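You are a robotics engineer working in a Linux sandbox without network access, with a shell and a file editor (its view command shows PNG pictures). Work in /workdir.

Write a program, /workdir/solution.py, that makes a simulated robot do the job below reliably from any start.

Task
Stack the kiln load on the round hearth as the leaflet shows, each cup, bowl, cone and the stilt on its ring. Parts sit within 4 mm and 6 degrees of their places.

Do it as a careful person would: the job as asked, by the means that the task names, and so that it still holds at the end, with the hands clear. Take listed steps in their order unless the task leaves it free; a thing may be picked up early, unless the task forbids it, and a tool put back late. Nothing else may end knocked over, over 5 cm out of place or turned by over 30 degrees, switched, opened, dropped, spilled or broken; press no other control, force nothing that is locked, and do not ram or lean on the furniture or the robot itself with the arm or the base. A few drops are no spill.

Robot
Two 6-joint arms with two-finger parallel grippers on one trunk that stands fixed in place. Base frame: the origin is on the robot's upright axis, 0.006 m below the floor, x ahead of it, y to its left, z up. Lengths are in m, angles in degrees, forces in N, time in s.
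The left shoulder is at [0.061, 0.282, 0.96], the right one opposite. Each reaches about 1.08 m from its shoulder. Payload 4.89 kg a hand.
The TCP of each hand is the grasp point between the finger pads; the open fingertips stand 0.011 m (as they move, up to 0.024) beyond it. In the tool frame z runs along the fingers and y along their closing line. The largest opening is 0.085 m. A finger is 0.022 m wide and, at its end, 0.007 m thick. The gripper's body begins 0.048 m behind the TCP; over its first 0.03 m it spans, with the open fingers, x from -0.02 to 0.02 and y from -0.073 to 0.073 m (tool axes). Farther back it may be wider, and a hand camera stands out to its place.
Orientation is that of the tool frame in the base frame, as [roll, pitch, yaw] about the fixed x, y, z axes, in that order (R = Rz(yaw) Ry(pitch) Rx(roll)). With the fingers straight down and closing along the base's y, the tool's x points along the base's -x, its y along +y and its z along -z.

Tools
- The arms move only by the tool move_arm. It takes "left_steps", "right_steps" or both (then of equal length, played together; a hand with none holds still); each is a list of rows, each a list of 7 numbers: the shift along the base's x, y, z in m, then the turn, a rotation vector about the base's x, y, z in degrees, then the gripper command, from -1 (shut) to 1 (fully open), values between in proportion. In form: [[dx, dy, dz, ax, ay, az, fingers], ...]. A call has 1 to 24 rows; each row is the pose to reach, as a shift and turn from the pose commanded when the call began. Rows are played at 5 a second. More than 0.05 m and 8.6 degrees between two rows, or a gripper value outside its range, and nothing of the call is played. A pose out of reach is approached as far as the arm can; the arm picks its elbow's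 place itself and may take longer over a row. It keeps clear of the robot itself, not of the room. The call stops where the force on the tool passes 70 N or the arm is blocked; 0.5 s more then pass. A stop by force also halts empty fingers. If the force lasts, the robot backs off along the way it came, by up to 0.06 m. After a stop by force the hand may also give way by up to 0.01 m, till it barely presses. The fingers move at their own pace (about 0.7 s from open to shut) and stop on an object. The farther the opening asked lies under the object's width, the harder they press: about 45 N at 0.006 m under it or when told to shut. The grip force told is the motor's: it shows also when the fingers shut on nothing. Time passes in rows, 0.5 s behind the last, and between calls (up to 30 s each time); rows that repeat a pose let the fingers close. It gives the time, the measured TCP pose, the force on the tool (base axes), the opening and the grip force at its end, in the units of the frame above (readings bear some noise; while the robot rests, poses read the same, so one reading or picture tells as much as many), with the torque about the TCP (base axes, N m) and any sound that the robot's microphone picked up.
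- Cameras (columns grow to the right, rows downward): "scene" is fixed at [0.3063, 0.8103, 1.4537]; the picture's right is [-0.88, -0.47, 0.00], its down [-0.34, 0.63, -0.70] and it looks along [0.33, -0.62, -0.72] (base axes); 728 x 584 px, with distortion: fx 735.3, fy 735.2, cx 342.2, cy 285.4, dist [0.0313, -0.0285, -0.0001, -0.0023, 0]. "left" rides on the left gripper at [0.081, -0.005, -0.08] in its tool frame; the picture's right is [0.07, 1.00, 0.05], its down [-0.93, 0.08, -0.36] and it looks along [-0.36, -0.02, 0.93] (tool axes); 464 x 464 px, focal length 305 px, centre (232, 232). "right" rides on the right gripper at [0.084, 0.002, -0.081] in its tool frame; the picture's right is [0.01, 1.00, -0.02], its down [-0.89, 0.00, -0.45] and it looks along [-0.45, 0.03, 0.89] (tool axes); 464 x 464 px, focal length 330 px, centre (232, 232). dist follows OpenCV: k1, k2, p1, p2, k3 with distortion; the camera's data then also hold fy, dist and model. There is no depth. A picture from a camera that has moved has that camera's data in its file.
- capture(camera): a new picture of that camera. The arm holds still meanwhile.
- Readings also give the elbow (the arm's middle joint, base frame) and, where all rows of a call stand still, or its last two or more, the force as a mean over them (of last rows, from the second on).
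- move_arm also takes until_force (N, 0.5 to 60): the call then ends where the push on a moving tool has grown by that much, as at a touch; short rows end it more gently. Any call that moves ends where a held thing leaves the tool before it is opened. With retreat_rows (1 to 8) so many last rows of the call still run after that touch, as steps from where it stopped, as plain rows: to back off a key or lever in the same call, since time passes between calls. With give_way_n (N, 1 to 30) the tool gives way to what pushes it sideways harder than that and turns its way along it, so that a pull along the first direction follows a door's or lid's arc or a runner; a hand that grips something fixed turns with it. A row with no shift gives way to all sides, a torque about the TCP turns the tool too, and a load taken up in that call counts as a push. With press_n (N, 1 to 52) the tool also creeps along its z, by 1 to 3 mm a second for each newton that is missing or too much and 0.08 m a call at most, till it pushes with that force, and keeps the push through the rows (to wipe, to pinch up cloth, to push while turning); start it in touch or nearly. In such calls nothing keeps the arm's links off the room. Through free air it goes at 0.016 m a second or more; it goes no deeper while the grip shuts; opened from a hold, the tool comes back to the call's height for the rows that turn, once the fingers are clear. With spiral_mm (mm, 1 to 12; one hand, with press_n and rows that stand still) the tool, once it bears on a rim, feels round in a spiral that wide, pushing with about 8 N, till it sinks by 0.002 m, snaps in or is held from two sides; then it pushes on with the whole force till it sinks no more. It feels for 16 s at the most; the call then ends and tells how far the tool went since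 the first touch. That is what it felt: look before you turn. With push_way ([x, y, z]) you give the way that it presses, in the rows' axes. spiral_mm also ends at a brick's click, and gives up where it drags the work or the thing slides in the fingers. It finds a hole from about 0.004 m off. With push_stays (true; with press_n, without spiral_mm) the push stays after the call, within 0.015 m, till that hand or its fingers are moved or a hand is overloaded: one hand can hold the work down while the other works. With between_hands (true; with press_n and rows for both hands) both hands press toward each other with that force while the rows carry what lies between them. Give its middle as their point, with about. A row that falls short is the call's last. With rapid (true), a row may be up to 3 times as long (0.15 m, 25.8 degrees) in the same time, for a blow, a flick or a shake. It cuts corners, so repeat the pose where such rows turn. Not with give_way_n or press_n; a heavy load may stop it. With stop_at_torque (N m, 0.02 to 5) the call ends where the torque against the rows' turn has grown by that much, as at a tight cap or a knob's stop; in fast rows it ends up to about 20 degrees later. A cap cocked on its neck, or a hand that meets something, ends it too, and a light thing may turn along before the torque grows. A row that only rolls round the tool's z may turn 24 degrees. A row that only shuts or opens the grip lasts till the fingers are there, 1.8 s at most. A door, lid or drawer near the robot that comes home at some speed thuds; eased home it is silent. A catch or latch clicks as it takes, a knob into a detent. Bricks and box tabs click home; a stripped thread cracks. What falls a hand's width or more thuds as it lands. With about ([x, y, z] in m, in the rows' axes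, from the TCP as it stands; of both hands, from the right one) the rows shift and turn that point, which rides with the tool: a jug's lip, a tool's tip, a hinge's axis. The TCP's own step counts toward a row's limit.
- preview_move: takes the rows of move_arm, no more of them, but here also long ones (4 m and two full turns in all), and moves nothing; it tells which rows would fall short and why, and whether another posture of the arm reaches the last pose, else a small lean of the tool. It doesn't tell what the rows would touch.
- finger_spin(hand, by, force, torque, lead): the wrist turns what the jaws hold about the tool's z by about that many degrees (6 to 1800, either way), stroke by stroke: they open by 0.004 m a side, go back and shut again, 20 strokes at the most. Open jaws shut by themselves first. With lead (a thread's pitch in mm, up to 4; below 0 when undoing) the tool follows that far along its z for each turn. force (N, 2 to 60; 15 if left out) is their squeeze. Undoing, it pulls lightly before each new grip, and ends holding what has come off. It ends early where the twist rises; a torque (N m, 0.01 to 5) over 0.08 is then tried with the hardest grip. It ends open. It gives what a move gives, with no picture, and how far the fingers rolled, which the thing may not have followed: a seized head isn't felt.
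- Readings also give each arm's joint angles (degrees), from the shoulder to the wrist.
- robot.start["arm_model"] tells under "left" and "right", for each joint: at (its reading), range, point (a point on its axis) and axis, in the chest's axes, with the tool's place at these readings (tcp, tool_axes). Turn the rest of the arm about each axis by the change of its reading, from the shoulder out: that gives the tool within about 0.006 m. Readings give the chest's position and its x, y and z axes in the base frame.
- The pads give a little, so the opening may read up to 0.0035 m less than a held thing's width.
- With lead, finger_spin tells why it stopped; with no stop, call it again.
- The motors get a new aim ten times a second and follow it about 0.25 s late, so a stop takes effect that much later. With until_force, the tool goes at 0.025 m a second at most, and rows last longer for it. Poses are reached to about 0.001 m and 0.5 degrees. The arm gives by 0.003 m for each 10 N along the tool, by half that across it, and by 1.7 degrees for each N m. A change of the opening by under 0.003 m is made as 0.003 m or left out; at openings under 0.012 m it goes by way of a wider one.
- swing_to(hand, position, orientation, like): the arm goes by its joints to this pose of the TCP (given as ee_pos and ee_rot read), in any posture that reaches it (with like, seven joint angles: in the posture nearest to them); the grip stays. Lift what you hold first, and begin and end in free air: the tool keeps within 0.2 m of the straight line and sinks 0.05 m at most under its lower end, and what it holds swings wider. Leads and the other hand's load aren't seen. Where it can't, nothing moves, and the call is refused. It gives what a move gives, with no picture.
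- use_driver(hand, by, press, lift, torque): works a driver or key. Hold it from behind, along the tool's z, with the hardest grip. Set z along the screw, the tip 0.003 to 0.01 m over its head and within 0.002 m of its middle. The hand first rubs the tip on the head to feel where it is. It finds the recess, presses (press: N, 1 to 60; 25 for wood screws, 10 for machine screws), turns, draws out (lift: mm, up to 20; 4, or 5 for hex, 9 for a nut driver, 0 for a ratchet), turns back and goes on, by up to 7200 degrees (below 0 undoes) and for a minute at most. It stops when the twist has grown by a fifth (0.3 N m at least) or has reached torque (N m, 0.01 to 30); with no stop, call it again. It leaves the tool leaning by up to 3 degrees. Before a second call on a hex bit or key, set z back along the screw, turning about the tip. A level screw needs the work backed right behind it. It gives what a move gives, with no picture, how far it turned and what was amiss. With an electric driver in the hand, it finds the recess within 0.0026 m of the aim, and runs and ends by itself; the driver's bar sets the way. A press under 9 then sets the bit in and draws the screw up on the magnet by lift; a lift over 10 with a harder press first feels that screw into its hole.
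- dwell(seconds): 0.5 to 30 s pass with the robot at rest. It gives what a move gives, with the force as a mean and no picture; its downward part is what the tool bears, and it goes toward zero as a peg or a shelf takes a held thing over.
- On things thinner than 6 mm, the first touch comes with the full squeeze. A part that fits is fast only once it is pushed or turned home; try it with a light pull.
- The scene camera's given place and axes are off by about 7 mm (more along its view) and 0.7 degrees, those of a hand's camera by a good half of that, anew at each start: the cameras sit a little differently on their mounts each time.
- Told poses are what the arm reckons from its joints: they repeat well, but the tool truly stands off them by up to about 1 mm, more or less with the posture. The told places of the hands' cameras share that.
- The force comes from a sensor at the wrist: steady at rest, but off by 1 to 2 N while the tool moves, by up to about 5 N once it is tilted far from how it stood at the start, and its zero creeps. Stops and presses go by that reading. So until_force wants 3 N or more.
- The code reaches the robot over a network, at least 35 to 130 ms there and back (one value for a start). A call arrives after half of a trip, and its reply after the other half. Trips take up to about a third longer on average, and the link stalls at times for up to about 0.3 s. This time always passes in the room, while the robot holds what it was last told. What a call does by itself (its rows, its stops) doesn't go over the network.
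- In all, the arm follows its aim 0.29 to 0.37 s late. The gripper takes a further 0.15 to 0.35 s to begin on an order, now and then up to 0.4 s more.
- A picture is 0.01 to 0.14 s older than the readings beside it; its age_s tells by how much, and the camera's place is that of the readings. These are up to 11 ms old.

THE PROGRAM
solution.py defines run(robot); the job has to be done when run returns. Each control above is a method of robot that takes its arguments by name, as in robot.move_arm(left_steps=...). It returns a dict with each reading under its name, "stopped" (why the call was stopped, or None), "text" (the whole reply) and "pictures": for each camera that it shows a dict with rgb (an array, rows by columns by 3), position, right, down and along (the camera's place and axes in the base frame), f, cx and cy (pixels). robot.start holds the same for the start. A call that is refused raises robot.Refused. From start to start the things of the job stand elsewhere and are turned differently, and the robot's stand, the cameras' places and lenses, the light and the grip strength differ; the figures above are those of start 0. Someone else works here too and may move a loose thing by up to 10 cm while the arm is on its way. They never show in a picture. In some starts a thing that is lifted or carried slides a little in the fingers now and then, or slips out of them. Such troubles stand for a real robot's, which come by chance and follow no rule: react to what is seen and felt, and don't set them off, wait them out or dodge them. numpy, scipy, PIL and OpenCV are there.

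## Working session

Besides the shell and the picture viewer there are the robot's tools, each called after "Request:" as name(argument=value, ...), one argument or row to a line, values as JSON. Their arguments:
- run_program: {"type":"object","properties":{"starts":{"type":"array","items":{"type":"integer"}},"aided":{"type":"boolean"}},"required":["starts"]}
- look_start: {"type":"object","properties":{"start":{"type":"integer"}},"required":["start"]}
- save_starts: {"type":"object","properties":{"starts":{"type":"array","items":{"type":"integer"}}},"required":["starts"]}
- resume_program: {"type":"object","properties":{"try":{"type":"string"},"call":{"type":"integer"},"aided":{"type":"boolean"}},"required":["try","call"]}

Start 0 reads:
t: 0.0
left_ee_pos: [0.6496, 0.2902, 1.0024]
left_ee_rot: [180.0, 0.0, -180.0]
left_force: [0.0, 0.0, 0.0]
left_ft_torque: [0.0, 0.0, 0.0]
left_width: 0.0852
left_grasp_force: 0.0
left_joint angles: [-0.4, 16.0, 0.0, 92.5, 108.5, 90.0, -0.4]
left_elbow: [0.1771, 0.4139, 1.369]
right_ee_pos: [0.5913, -0.1886, 1.0193]
right_ee_rot: [180.0, 0.0, -180.0]
right_force: [0.0, 0.0, 0.0]
right_ft_torque: [0.0, 0.0, 0.0]
right_width: 0.0852
right_grasp_force: 0.0
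right_joint angles: [10.2, 12.1, 0.0, 94.9, 107.0, 90.0, 10.2]
right_elbow: [0.146, -0.3968, 1.3759]
chest position: [-0.0002, 0.0, 0.96]
chest axes: [[1.0, -0.0001, 0.0], [0.0001, 1.0, 0.0], [0.0, 0.0, 1.0]]
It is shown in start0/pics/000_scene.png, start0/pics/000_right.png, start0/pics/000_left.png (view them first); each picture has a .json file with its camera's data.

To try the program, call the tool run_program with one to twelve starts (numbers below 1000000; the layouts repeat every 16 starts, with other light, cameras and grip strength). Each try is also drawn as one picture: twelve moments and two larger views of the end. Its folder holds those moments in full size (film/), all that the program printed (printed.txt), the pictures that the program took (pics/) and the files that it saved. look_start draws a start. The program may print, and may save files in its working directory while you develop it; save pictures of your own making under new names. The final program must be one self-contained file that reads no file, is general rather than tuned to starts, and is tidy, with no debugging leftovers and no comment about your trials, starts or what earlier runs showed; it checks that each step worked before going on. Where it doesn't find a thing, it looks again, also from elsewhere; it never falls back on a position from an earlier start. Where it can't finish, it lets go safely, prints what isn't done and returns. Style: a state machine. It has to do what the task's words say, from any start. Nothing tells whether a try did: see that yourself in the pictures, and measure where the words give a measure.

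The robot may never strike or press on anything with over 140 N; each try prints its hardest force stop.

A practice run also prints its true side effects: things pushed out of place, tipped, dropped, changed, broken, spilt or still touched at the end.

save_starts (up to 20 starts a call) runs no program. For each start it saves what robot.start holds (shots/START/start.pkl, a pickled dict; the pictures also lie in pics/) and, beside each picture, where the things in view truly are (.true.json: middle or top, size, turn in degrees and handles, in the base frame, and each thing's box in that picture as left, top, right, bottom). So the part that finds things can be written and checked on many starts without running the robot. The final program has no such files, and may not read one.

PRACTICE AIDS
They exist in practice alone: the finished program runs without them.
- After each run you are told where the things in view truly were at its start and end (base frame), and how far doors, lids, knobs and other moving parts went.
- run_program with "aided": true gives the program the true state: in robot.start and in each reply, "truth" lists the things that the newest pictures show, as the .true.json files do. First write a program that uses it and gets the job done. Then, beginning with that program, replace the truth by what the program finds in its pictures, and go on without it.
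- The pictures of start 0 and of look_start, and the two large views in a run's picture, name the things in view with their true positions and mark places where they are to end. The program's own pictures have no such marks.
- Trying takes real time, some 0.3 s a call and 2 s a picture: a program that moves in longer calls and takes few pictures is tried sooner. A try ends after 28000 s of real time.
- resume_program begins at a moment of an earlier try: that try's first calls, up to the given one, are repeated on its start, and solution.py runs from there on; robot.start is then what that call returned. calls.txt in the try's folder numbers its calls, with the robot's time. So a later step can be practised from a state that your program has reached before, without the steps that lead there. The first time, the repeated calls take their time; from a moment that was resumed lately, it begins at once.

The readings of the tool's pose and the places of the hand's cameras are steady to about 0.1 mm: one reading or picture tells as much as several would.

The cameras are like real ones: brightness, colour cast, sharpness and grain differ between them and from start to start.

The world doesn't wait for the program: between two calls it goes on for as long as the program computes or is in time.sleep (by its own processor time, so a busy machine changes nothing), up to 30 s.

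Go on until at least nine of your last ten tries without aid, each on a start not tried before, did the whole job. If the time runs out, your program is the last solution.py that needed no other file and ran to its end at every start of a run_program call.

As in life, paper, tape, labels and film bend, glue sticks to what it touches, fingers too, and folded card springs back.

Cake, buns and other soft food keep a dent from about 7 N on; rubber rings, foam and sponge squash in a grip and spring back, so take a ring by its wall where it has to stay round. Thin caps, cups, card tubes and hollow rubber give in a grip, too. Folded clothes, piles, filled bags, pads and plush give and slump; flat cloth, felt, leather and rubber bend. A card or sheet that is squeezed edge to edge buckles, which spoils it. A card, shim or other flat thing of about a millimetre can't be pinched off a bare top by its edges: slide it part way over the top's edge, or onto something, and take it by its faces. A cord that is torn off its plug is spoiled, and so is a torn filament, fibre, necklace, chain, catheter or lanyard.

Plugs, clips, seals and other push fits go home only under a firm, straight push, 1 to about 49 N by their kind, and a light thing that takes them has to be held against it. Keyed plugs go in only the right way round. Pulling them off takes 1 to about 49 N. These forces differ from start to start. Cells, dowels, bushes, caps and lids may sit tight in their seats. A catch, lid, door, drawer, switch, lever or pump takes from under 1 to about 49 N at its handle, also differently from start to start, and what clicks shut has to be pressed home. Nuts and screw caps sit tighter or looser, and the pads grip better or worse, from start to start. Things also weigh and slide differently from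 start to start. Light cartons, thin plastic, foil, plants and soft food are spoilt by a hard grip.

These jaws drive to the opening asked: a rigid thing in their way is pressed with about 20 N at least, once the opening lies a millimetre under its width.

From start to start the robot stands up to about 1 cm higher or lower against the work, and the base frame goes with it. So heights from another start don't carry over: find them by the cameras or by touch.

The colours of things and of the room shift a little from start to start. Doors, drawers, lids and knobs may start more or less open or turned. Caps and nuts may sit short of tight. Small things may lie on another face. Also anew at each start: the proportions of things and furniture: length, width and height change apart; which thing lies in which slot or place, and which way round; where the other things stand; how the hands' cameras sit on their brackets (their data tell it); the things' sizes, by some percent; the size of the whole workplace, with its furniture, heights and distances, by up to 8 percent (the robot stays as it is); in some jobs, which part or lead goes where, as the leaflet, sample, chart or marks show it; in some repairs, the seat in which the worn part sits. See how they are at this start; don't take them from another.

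```bash
cd /workdir; ls -laR . | head -50; cat start0/pics/*.json; nproc; python3 -c "import cv2,scipy,numpy;print(cv2.__version__,scipy.__version__,numpy.__version__)"
```

```text
.:
total 16
drwxr-xr-x  4 agent agent 4096 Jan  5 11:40 .
drwxr-xr-x 22 root  root  4096 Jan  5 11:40 ..
drwxr-xr-x  2 agent agent 4096 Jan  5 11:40 pics
drwxr-xr-x  3 agent agent 4096 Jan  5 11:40 start0

./pics:
total 8
drwxr-xr-x 2 agent agent 4096 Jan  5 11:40 .
drwxr-xr-x 4 agent agent 4096 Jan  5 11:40 ..

./start0:
total 12
drwxr-xr-x 3 agent agent 4096 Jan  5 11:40 .
drwxr-xr-x 4 agent agent 4096 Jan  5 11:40 ..
drwxr-xr-x 2 agent agent 4096 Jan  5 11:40 pics

./start0/pics:
total 1156
drwxr-xr-x 2 agent agent   4096 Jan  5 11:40 .
drwxr-xr-x 3 agent agent   4096 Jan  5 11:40 ..
-rw-r--r-- 1 agent agent    198 Jan  1  1970 000_left.json
-rw-r--r-- 1 agent agent 304924 Jan  1  1970 000_left.png
-rw-r--r-- 1 agent agent    198 Jan  1  1970 000_right.json
-rw-r--r-- 1 agent agent 263274 Jan  1  1970 000_right.png
-rw-r--r-- 1 agent agent    277 Jan  1  1970 000_scene.json
-rw-r--r-- 1 agent agent 586974 Jan  1  1970 000_scene.png
{"position": [0.5698, 0.2849, 1.0821], "right": [-0.0699, 0.9962, -0.0514], "down": [0.9303, 0.0838, 0.3571], "along": [0.36, -0.0229, -0.9326], "f": 305.0, "cx": 232.0, "cy": 232.0, "age_s": 0.103}{"position": [0.5073, -0.1872, 1.0996], "right": [-0.016, 0.9996, 0.0211], "down": [0.8904, 0.0047, 0.4551], "along": [0.4549, 0.0261, -0.8902], "f": 330.4, "cx": 232.0, "cy": 232.0, "age_s": 0.085}{"position": [0.3063, 0.8103, 1.4537], "right": [-0.8837, -0.468, 0.0], "down": [-0.335, 0.6325, -0.6984], "along": [0.3269, -0.6172, -0.7157], "f": 735.3, "cx": 342.2, "cy": 285.4, "fy": 735.2, "dist": [0.0313, -0.0285, -0.0001, -0.0023, 0], "model": "radial", "age_s": 0.098}2
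4.12.0 1.16.1 2.3.5
```

View /workdir/start0/pics/000_scene.png

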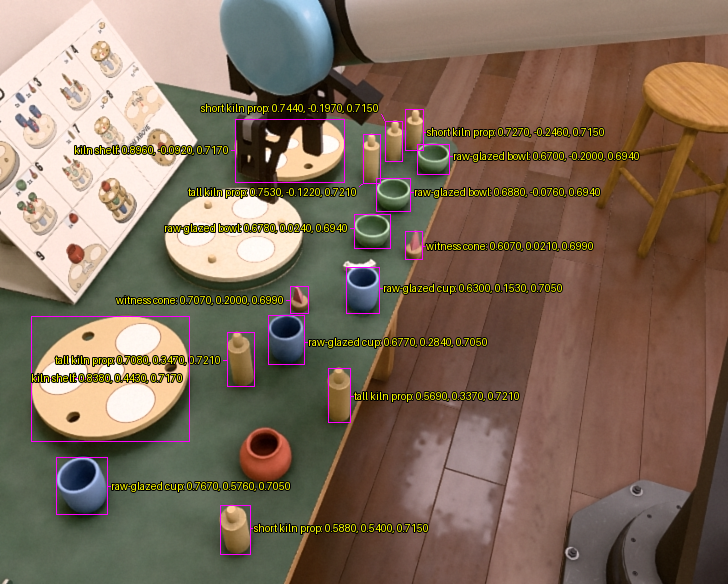

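View /workdir/start0/pics/000_right.png

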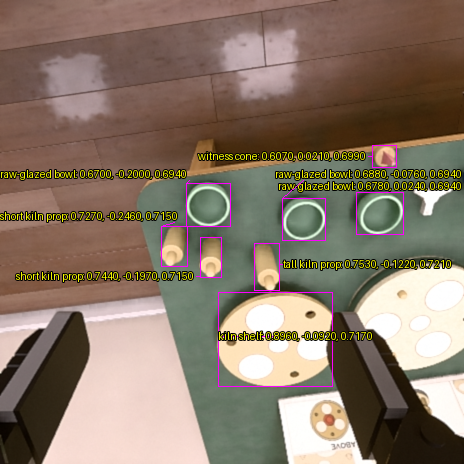

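View /workdir/start0/pics/000_left.png

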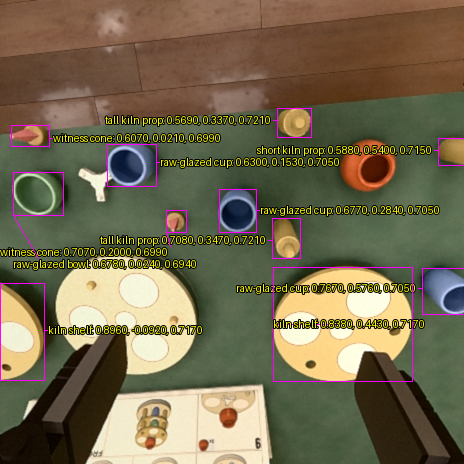

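Request:
save_starts(
  starts=[0,1,2,3,4,5,6,7,8,9,10,11,12,13,14,15],
)

```text
shots/0: start.pkl, pics/000_scene.true.json, pics/000_right.true.json, pics/000_left.true.json
shots/1: start.pkl, pics/000_scene.true.json, pics/000_right.true.json, pics/000_left.true.json
shots/2: start.pkl, pics/000_scene.true.json, pics/000_right.true.json, pics/000_left.true.json
shots/3: start.pkl, pics/000_scene.true.json, pics/000_right.true.json, pics/000_left.true.json
shots/4: start.pkl, pics/000_scene.true.json, pics/000_right.true.json, pics/000_left.true.json
shots/5: start.pkl, pics/000_scene.true.json, pics/000_right.true.json, pics/000_left.true.json
shots/6: start.pkl, pics/000_scene.true.json, pics/000_right.true.json, pics/000_left.true.json
shots/7: start.pkl, pics/000_scene.true.json, pics/000_right.true.json, pics/000_left.true.json
shots/8: start.pkl, pics/000_scene.true.json, pics/000_right.true.json, pics/000_left.true.json
shots/9: start.pkl, pics/000_scene.true.json, pics/000_right.true.json, pics/000_left.true.json
shots/10: start.pkl, pics/000_scene.true.json, pics/000_right.true.json, pics/000_left.true.json
shots/11: start.pkl, pics/000_scene.true.json, pics/000_right.true.json, pics/000_left.true.json
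shots/12: start.pkl, pics/000_scene.true.json, pics/000_right.true.json, pics/000_left.true.json
shots/13: start.pkl, pics/000_scene.true.json, pics/000_right.true.json, pics/000_left.true.json
shots/14: start.pkl, pics/000_scene.true.json, pics/000_right.true.json, pics/000_left.true.json
shots/15: start.pkl, pics/000_scene.true.json, pics/000_right.true.json, pics/000_left.true.json
```

```bash
cd /workdir; ls shots/0 shots/0/pics; cat shots/0/pics/000_scene.true.json; python3 -c "
import pickle
d=pickle.load(open('shots/0/start.pkl','rb'))
for k,v in d.items():
    if k!='pictures': print(k,':',v)
print({k:list(v.keys()) for k,v in d['pictures'].items()})
"
```

```text
shots/0:
pics
start.pkl

shots/0/pics:
000_left.json
000_left.png
000_left.true.json
000_right.json
000_right.png
000_right.true.json
000_scene.json
000_scene.png
000_scene.true.json
{"time_s": 0.0, "things": [{"name": "witness cone", "centre": [0.607, 0.021, 0.699], "size": [0.025, 0.025, 0.044], "yaw": -88.0, "tilt": 0, "foot_top_z": [0.677, 0.721], "box": [405, 231, 422, 259]}, {"name": "raw-glazed cup", "centre": [0.677, 0.284, 0.705], "size": [0.045, 0.043, 0.055], "yaw": -39.0, "tilt": 0, "foot_top_z": [0.677, 0.733], "box": [268, 315, 304, 364]}, {"name": "tall kiln prop", "centre": [0.708, 0.347, 0.721], "size": [0.027, 0.027, 0.088], "yaw": 93.0, "tilt": 0, "foot_top_z": [0.677, 0.765], "box": [227, 332, 254, 386]}, {"name": "raw-glazed cup", "centre": [0.767, 0.576, 0.705], "size": [0.045, 0.043, 0.055], "yaw": -150.0, "tilt": 0, "foot_top_z": [0.677, 0.733], "box": [56, 457, 107, 514]}, {"name": "tall kiln prop", "centre": [0.753, -0.122, 0.721], "size": [0.027, 0.027, 0.088], "yaw": 23.0, "tilt": 0, "foot_top_z": [0.677, 0.765], "box": [363, 134, 380, 183]}, {"name": "raw-glazed cup", "centre":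 [0.63, 0.153, 0.705], "size": [0.045, 0.043, 0.055], "yaw": 153.0, "tilt": 0, "foot_top_z": [0.677, 0.733], "box": [346, 267, 379, 313]}, {"name": "tall kiln prop", "centre": [0.569, 0.337, 0.721], "size": [0.027, 0.027, 0.088], "yaw": 168.0, "tilt": 0, "foot_top_z": [0.677, 0.765], "box": [328, 368, 350, 422]}, {"name": "kiln shelf", "centre": [0.838, 0.443, 0.717], "size": [0.188, 0.191, 0.01], "yaw": -116.0, "tilt": 0, "foot_top_z": [0.712, 0.721], "box": [31, 316, 189, 441]}, {"name": "witness cone", "centre": [0.707, 0.2, 0.699], "size": [0.025, 0.025, 0.044], "yaw": 83.0, "tilt": 0, "foot_top_z": [0.677, 0.721], "box": [290, 286, 308, 313]}, {"name": "raw-glazed bowl", "centre": [0.678, 0.024, 0.694], "size": [0.055, 0.052, 0.034], "yaw": -73.0, "tilt": 0, "foot_top_z": [0.677, 0.711], "box": [354, 214, 390, 248]}, {"name": "short kiln prop", "centre": [0.588, 0.54, 0.715], "size": [0.027, 0.027, 0.074], "yaw": -66.0, "tilt": 0, "foot_top_z": [0.677, 0.752], "box": [220, 505, 250, 554]}, {"name": "raw-glazed bowl", "centre": [0.688, -0.076, 0.694], "size": [0.055, 0.052, 0.034], "yaw": 39.0, "tilt": 0, "foot_top_z": [0.677, 0.711], "box": [376, 178, 410, 211]}, {"name": "short kiln prop", "centre": [0.744, -0.197, 0.715], "size": [0.027, 0.027, 0.074], "yaw": 119.0, "tilt": 0, "foot_top_z": [0.677, 0.752], "box": [385, 121, 402, 161]}, {"name": "raw-glazed bowl", "centre": [0.67, -0.2, 0.694], "size": [0.055, 0.052, 0.034], "yaw": -136.0, "tilt": 0, "foot_top_z": [0.677, 0.711], "box": [417, 144, 449, 174]}, {"name": "short kiln prop", "centre": [0.727, -0.246, 0.715], "size": [0.027, 0.027, 0.074], "yaw": -155.0, "tilt": 0, "foot_top_z": [0.677, 0.752], "box": [405, 109, 423, 150]}, {"name": "kiln shelf", "centre": [0.896, -0.092, 0.717], "size": [0.188, 0.191, 0.01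], "yaw": -64.0, "tilt": 0, "foot_top_z": [0.712, 0.721], "box": [235, 119, 344, 182]}]}stopped : None
text : t: 0.0
left_ee_pos: [0.6496, 0.2902, 1.0024]
left_ee_rot: [180.0, 0.0, -180.0]
left_force: [0.0, 0.0, 0.0]
left_ft_torque: [0.0, 0.0, 0.0]
left_width: 0.0852
left_grasp_force: 0.0
left_joint angles: [-0.4, 16.0, 0.0, 92.5, 108.5, 90.0, -0.4]
left_elbow: [0.1771, 0.4139, 1.369]
right_ee_pos: [0.5913, -0.1886, 1.0193]
right_ee_rot: [180.0, 0.0, -180.0]
right_force: [0.0, 0.0, 0.0]
right_ft_torque: [0.0, 0.0, 0.0]
right_width: 0.0852
right_grasp_force: 0.0
right_joint angles: [10.2, 12.1, 0.0, 94.9, 107.0, 90.0, 10.2]
right_elbow: [0.146, -0.3968, 1.3759]
chest position: [-0.0002, 0.0, 0.96]
chest axes: [[1.0, -0.0001, 0.0], [0.0001, 1.0, 0.0], [0.0, 0.0, 1.0]]
t : 0.0
left_ee_pos : [0.6496, 0.2902, 1.0024]
left_ee_rot : [180.0, 0.0, -180.0]
left_force : [0.0, 0.0, 0.0]
left_ft_torque : [0.0, 0.0, 0.0]
left_width : 0.0852
left_grasp_force : 0.0
left_joint angles : [-0.4, 16.0, 0.0, 92.5, 108.5, 90.0, -0.4]
left_elbow : [0.1771, 0.4139, 1.369]
right_ee_pos : [0.5913, -0.1886, 1.0193]
right_ee_rot : [180.0, 0.0, -180.0]
right_force : [0.0, 0.0, 0.0]
right_ft_torque : [0.0, 0.0, 0.0]
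right_width : 0.0852
right_grasp_force : 0.0
right_joint angles : [10.2, 12.1, 0.0, 94.9, 107.0, 90.0, 10.2]
right_elbow : [0.146, -0.3968, 1.3759]
chest position : [-0.0002, 0.0, 0.96]
chest axes : [[1.0, -0.0001, 0.0], [0.0001, 1.0, 0.0], [0.0, 0.0, 1.0]]
arm_model : {'left': {'at': [-0.42, 15.96, 0.0, 92.51, 108.46, 89.98, -0.44], 'range': [[-170.0, 170.0], [-95.0, 112.0], [0.0, 0.0], [2.0, 164.0], [-66.0, 273.0], [-170.0, 170.0], [-175.0, 175.0]], 'point': [[0.06, 0.42, 0.0], [0.061, 0.282, 0.0], [0.061, 0.282, 0.0], [0.1769, 0.4139, 0.4086], [0.5487, 0.4166, 0.2844], [0.5497, 0.2896, 0.2844], [0.6496, 0.2903, 0.1843]], 'axis': [[0.0, 0.0, -1.0], [-0.0074, 1.0, 0.0], [0.0, 0.0, 0.0], [-0.0074, 1.0, 0.0], [0.0074, -1.0, 0.0], [1.0, 0.0074, -0.0003], [0.0003, 0.0003, 1.0]], 'slides': [False, False, False, False, False, False, False], 'tcp': [0.6496, 0.2903, 0.0423], 'tool_axes': [[-1.0, 0.0003, 0.0003], [0.0003, 1.0, -0.0003], [-0.0003, -0.0003, -1.0]]}, 'right': {'at': [10.2, 12.06, 0.0, 94.9, 106.97, 90.03, 10.24], 'range': [[-170.0, 170.0], [-95.0, 112.0], [0.0, 0.0], [2.0, 164.0], [-66.0, 273.0], [-170.0, 170.0], [-175.0, 175.0]], 'point': [[0.06, -0.42, 0.0], [0.0356, -0.2842, 0.0], [0.0356, -0.2842, 0.0], [0.1462, -0.3974, 0.4156], [0.5152, -0.331, 0.3013], [0.4927, -0.206, 0.3013], [0.5912, -0.1883, 0.2013]], 'axis': [[0.0, 0.0, 1.0], [-0.1771, 0.9842, 0.0], [0.0, 0.0, 0.0], [-0.1771, 0.9842, 0.0], [0.1771, -0.9842, 0.0], [-0.9842, -0.1771, -0.0002], [0.0003, -0.0005, -1.0]], 'slides': [False, False, False, False, False, False, False], 'tcp': [0.5912, -0.1884, 0.0592], 'tool_axes': [[-1.0, 0.0006, -0.0003], [0.0006, 1.0, -0.0005], [0.0003, -0.0005, -1.0]]}}
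{'scene': ['position', 'right', 'down', 'along', 'f', 'cx', 'cy', 'fy', 'dist', 'model', 'age_s', 'rgb'], 'right': ['position', 'right', 'down', 'along', 'f', 'cx', 'cy', 'age_s', 'rgb'], 'left': ['position', 'right', 'down', 'along', 'f', 'cx', 'cy', 'age_s', 'rgb']}
```

```bash
cd /workdir; mkdir -p dev; cat > dev/mont.py <<'E'
import cv2,numpy as np
for k in range(4):
    ims=[cv2.imread(f'shots/{s}/pics/000_scene.png') for s in range(4*k,4*k+4)]
    print([i.shape for i in ims])
    ims=[cv2.resize(i,(728,584)) for i in ims]
    cv2.imwrite(f'dev/m{k}.png',np.vstack([np.hstack(ims[:2]),np.hstack(ims[2:])]))
E
python3 dev/mont.py
python3 - <<'E'
import json
for s in range(16):
    T={}
    for c in ['scene','left','right']:
        for t in json.load(open(f'/workdir/shots/{s}/pics/000_{c}.true.json'))['things']:
            T[(t['name'],tuple(t['centre']))]=t
    print('start',s, len(T), json.load(open(f'/workdir/shots/{s}/pics/000_scene.json'))['position'])
    for k in sorted(T):
        t=T[k]
        if s<3: print('  ',t['name'],t['centre'],t['size'],t['yaw'],t['tilt'],t['foot_top_z'], {a:b for a,b in t.items() if a not in ('name','centre','size','yaw','tilt','foot_top_z','box')})
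    print('  ',{t['name']:t['size'] for t in sorted(T.values(),key=lambda t:t['name'])}, min(t['foot_top_z'][0] for t in T.values()))
E
```

```text
[(584, 728, 3), (584, 728, 3), (584, 728, 3), (584, 728, 3)]
[(584, 728, 3), (584, 728, 3), (584, 728, 3), (584, 728, 3)]
[(584, 728, 3), (584, 728, 3), (584, 728, 3), (584, 728, 3)]
[(584, 728, 3), (584, 728, 3), (584, 728, 3), (584, 728, 3)]
start 0 16 [0.3063, 0.8103, 1.4537]
   kiln shelf [0.838, 0.443, 0.717] [0.188, 0.191, 0.01] -116.0 0 [0.712, 0.721] {}
   kiln shelf [0.896, -0.092, 0.717] [0.188, 0.191, 0.01] -64.0 0 [0.712, 0.721] {}
   raw-glazed bowl [0.67, -0.2, 0.694] [0.055, 0.052, 0.034] -136.0 0 [0.677, 0.711] {}
   raw-glazed bowl [0.678, 0.024, 0.694] [0.055, 0.052, 0.034] -73.0 0 [0.677, 0.711] {}
   raw-glazed bowl [0.688, -0.076, 0.694] [0.055, 0.052, 0.034] 39.0 0 [0.677, 0.711] {}
   raw-glazed cup [0.63, 0.153, 0.705] [0.045, 0.043, 0.055] 153.0 0 [0.677, 0.733] {}
   raw-glazed cup [0.677, 0.284, 0.705] [0.045, 0.043, 0.055] -39.0 0 [0.677, 0.733] {}
   raw-glazed cup [0.767, 0.576, 0.705] [0.045, 0.043, 0.055] -150.0 0 [0.677, 0.733] {}
   short kiln prop [0.588, 0.54, 0.715] [0.027, 0.027, 0.074] -66.0 0 [0.677, 0.752] {}
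   short kiln prop [0.727, -0.246, 0.715] [0.027, 0.027, 0.074] -155.0 0 [0.677, 0.752] {}
   short kiln prop [0.744, -0.197, 0.715] [0.027, 0.027, 0.074] 119.0 0 [0.677, 0.752] {}
   tall kiln prop [0.569, 0.337, 0.721] [0.027, 0.027, 0.088] 168.0 0 [0.677, 0.765] {}
   tall kiln prop [0.708, 0.347, 0.721] [0.027, 0.027, 0.088] 93.0 0 [0.677, 0.765] {}
   tall kiln prop [0.753, -0.122, 0.721] [0.027, 0.027, 0.088] 23.0 0 [0.677, 0.765] {}
   witness cone [0.607, 0.021, 0.699] [0.025, 0.025, 0.044] -88.0 0 [0.677, 0.721] {}
   witness cone [0.707, 0.2, 0.699] [0.025, 0.025, 0.044] 83.0 0 [0.677, 0.721] {}
   {'kiln shelf': [0.188, 0.191, 0.01], 'raw-glazed bowl': [0.055, 0.052, 0.034], 'raw-glazed cup': [0.045, 0.043, 0.055], 'short kiln prop': [0.027, 0.027, 0.074], 'tall kiln prop': [0.027, 0.027, 0.088], 'witness cone': [0.025, 0.025, 0.044]} 0.677
start 1 16 [0.0786, 1.0782, 1.5868]
   kiln shelf [0.829, 0.341, 0.802] [0.185, 0.188, 0.011] -96.0 0 [0.796, 0.807] {}
   kiln shelf [0.948, -0.237, 0.802] [0.185, 0.188, 0.011] -60.0 0 [0.796, 0.807] {}
   raw-glazed bowl [0.587, 0.146, 0.778] [0.054, 0.051, 0.038] -62.0 0 [0.759, 0.797] {}
   raw-glazed bowl [0.654, -0.22, 0.778] [0.054, 0.051, 0.038] -90.0 0 [0.759, 0.797] {}
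   raw-glazed bowl [0.665, 0.064, 0.778] [0.054, 0.051, 0.038] 27.0 0 [0.759, 0.797] {}
   raw-glazed cup [0.612, 0.5, 0.79] [0.044, 0.042, 0.063] -150.0 0 [0.759, 0.821] {}
   raw-glazed cup [0.767, 0.525, 0.79] [0.044, 0.042, 0.063] 119.0 0 [0.759, 0.821] {}
   raw-glazed cup [0.811, -0.378, 0.79] [0.044, 0.042, 0.063] 173.0 0 [0.759, 0.821] {}
   short kiln prop [0.584, 0.228, 0.801] [0.027, 0.027, 0.084] -124.0 0 [0.759, 0.843] {}
   short kiln prop [0.658, 0.246, 0.801] [0.027, 0.027, 0.084] 168.0 0 [0.759, 0.843] {}
   short kiln prop [0.672, -0.384, 0.801] [0.027, 0.027, 0.084] 155.0 0 [0.759, 0.843] {}
   tall kiln prop [0.551, 0.339, 0.808] [0.027, 0.027, 0.099] -90.0 0 [0.759, 0.858] {}
   tall kiln prop [0.616, 0.396, 0.808] [0.027, 0.027, 0.099] -162.0 0 [0.759, 0.858] {}
   tall kiln prop [0.732, -0.377, 0.808] [0.027, 0.027, 0.099] 139.0 0 [0.759, 0.858] {}
   witness cone [0.666, -0.329, 0.783] [0.025, 0.025, 0.049] 7.0 0 [0.759, 0.808] {}
   witness cone [1.013, 0.163, 0.783] [0.025, 0.025, 0.049] -87.0 0 [0.759, 0.808] {}
   {'kiln shelf': [0.185, 0.188, 0.011], 'raw-glazed bowl': [0.054, 0.051, 0.038], 'raw-glazed cup': [0.044, 0.042, 0.063], 'short kiln prop': [0.027, 0.027, 0.084], 'tall kiln prop': [0.027, 0.027, 0.099], 'witness cone': [0.025, 0.025, 0.049]} 0.759
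start 2 16 [0.6974, -0.6467, 1.5519]
   kiln shelf [0.91, 0.148, 0.759] [0.162, 0.164, 0.009] -124.0 0 [0.754, 0.763] {}
   kiln shelf [0.933, -0.27, 0.759] [0.162, 0.164, 0.009] -81.0 0 [0.754, 0.763] {}
   raw-glazed bowl [0.663, -0.353, 0.737] [0.047, 0.045, 0.029] -73.0 0 [0.722, 0.752] {}
   raw-glazed bowl [0.739, -0.16, 0.737] [0.047, 0.045, 0.029] -146.0 0 [0.722, 0.752] {}
   raw-glazed bowl [0.749, 0.091, 0.737] [0.047, 0.045, 0.029] 26.0 0 [0.722, 0.752] {}
   raw-glazed cup [0.708, 0.242, 0.747] [0.039, 0.037, 0.049] 161.0 0 [0.722, 0.771] {}
   raw-glazed cup [0.722, -0.033, 0.747] [0.039, 0.037, 0.049] 7.0 0 [0.722, 0.771] {}
   raw-glazed cup [0.797, 0.335, 0.747] [0.039, 0.037, 0.049] 176.0 0 [0.722, 0.771] {}
   short kiln prop [0.675, -0.062, 0.755] [0.023, 0.023, 0.065] -26.0 0 [0.722, 0.787] {}
   short kiln prop [0.688, 0.086, 0.755] [0.023, 0.023, 0.065] -94.0 0 [0.722, 0.787] {}
   short kiln prop [0.73, -0.282, 0.755] [0.023, 0.023, 0.065] 49.0 0 [0.722, 0.787] {}
   tall kiln prop [0.667, -0.135, 0.761] [0.023, 0.023, 0.077] -163.0 0 [0.722, 0.799] {}
   tall kiln prop [0.743, -0.386, 0.761] [0.023, 0.023, 0.077] 163.0 0 [0.722, 0.799] {}
   tall kiln prop [0.758, -0.226, 0.761] [0.023, 0.023, 0.077] -168.0 0 [0.722, 0.799] {}
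   witness cone [0.668, -0.237, 0.741] [0.022, 0.022, 0.038] -164.0 0 [0.722, 0.76] {}
   witness cone [0.768, 0.284, 0.741] [0.022, 0.022, 0.038] 131.0 0 [0.722, 0.76] {}
   {'kiln shelf': [0.162, 0.164, 0.009], 'raw-glazed bowl': [0.047, 0.045, 0.029], 'raw-glazed cup': [0.039, 0.037, 0.049], 'short kiln prop': [0.023, 0.023, 0.065], 'tall kiln prop': [0.023, 0.023, 0.077], 'witness cone': [0.022, 0.022, 0.038]} 0.722
start 3 16 [0.7914, 0.6697, 1.8027]
   {'kiln shelf': [0.166, 0.169, 0.01], 'raw-glazed bowl': [0.048, 0.046, 0.033], 'raw-glazed cup': [0.04, 0.038, 0.055], 'short kiln prop': [0.024, 0.024, 0.073], 'tall kiln prop': [0.024, 0.024, 0.087], 'witness cone': [0.022, 0.022, 0.043]} 0.699
start 4 16 [0.508, 0.3558, 1.7868]
   {'kiln shelf': [0.185, 0.187, 0.01], 'raw-glazed bowl': [0.054, 0.051, 0.035], 'raw-glazed cup': [0.044, 0.042, 0.058], 'short kiln prop': [0.027, 0.027, 0.077], 'tall kiln prop': [0.027, 0.027, 0.092], 'witness cone': [0.025, 0.025, 0.045]} 0.801
start 5 16 [0.5765, -0.3769, 1.6204]
   {'kiln shelf': [0.182, 0.185, 0.009], 'raw-glazed bowl': [0.053, 0.05, 0.032], 'raw-glazed cup': [0.044, 0.042, 0.052], 'short kiln prop': [0.026, 0.026, 0.07], 'tall kiln prop': [0.026, 0.026, 0.083], 'witness cone': [0.024, 0.024, 0.041]} 0.691
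start 6 16 [0.3714, 0.6077, 1.423]
   {'kiln shelf': [0.169, 0.171, 0.009], 'raw-glazed bowl': [0.049, 0.047, 0.029], 'raw-glazed cup': [0.04, 0.039, 0.048], 'short kiln prop': [0.024, 0.024, 0.065], 'tall kiln prop': [0.024, 0.024, 0.077], 'witness cone': [0.023, 0.023, 0.038]} 0.721
start 7 16 [0.4119, 0.0016, 1.7412]
   {'kiln shelf': [0.164, 0.167, 0.009], 'raw-glazed bowl': [0.048, 0.045, 0.03], 'raw-glazed cup': [0.039, 0.038, 0.05], 'short kiln prop': [0.024, 0.024, 0.066], 'tall kiln prop': [0.024, 0.024, 0.079], 'witness cone': [0.022, 0.022, 0.039]} 0.721
start 8 16 [0.4756, -0.8579, 1.3361]
   {'kiln shelf': [0.172, 0.175, 0.01], 'raw-glazed bowl': [0.05, 0.048, 0.033], 'raw-glazed cup': [0.041, 0.039, 0.055], 'short kiln prop': [0.025, 0.025, 0.074], 'tall kiln prop': [0.025, 0.025, 0.087], 'witness cone': [0.023, 0.023, 0.043]} 0.714
start 9 16 [0.4541, -0.6508, 1.6324]
   {'kiln shelf': [0.173, 0.176, 0.009], 'raw-glazed bowl': [0.05, 0.048, 0.03], 'raw-glazed cup': [0.042, 0.04, 0.049], 'short kiln prop': [0.025, 0.025, 0.066], 'tall kiln prop': [0.025, 0.025, 0.078], 'witness cone': [0.023, 0.023, 0.038]} 0.647
start 10 16 [0.5407, -0.5276, 1.534]
   {'kiln shelf': [0.155, 0.158, 0.009], 'raw-glazed bowl': [0.045, 0.043, 0.031], 'raw-glazed cup': [0.037, 0.035, 0.051], 'short kiln prop': [0.023, 0.023, 0.068], 'tall kiln prop': [0.023, 0.023, 0.08], 'witness cone': [0.021, 0.021, 0.04]} 0.645
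start 11 16 [0.1315, -0.9499, 1.6896]
   {'kiln shelf': [0.201, 0.204, 0.01], 'raw-glazed bowl': [0.058, 0.056, 0.035], 'raw-glazed cup': [0.048, 0.046, 0.057], 'short kiln prop': [0.029, 0.029, 0.076], 'tall kiln prop': [0.029, 0.029, 0.091], 'witness cone': [0.027, 0.027, 0.045]} 0.748
start 12 16 [0.8099, 0.4752, 1.6009]
   {'kiln shelf': [0.195, 0.198, 0.01], 'raw-glazed bowl': [0.057, 0.054, 0.035], 'raw-glazed cup': [0.047, 0.045, 0.058], 'short kiln prop': [0.028, 0.028, 0.077], 'tall kiln prop': [0.028, 0.028, 0.092], 'witness cone': [0.026, 0.026, 0.045]} 0.72
start 13 16 [0.5855, 0.8024, 1.4481]
   {'kiln shelf': [0.182, 0.185, 0.01], 'raw-glazed bowl': [0.053, 0.05, 0.035], 'raw-glazed cup': [0.044, 0.042, 0.058], 'short kiln prop': [0.026, 0.026, 0.077], 'tall kiln prop': [0.026, 0.026, 0.092], 'witness cone': [0.024, 0.024, 0.045]} 0.779
start 14 16 [1.0555, 0.6447, 1.5458]
   {'kiln shelf': [0.176, 0.178, 0.009], 'raw-glazed bowl': [0.051, 0.049, 0.03], 'raw-glazed cup': [0.042, 0.04, 0.05], 'short kiln prop': [0.026, 0.026, 0.067], 'tall kiln prop': [0.026, 0.026, 0.079], 'witness cone': [0.024, 0.024, 0.039]} 0.733
start 15 16 [-0.0742, -0.8157, 2.3369]
   {'kiln shelf': [0.188, 0.191, 0.01], 'raw-glazed bowl': [0.055, 0.052, 0.034], 'raw-glazed cup': [0.045, 0.043, 0.057], 'short kiln prop': [0.027, 0.027, 0.076], 'tall kiln prop': [0.027, 0.027, 0.09], 'witness cone': [0.025, 0.025, 0.045]} 0.764
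```

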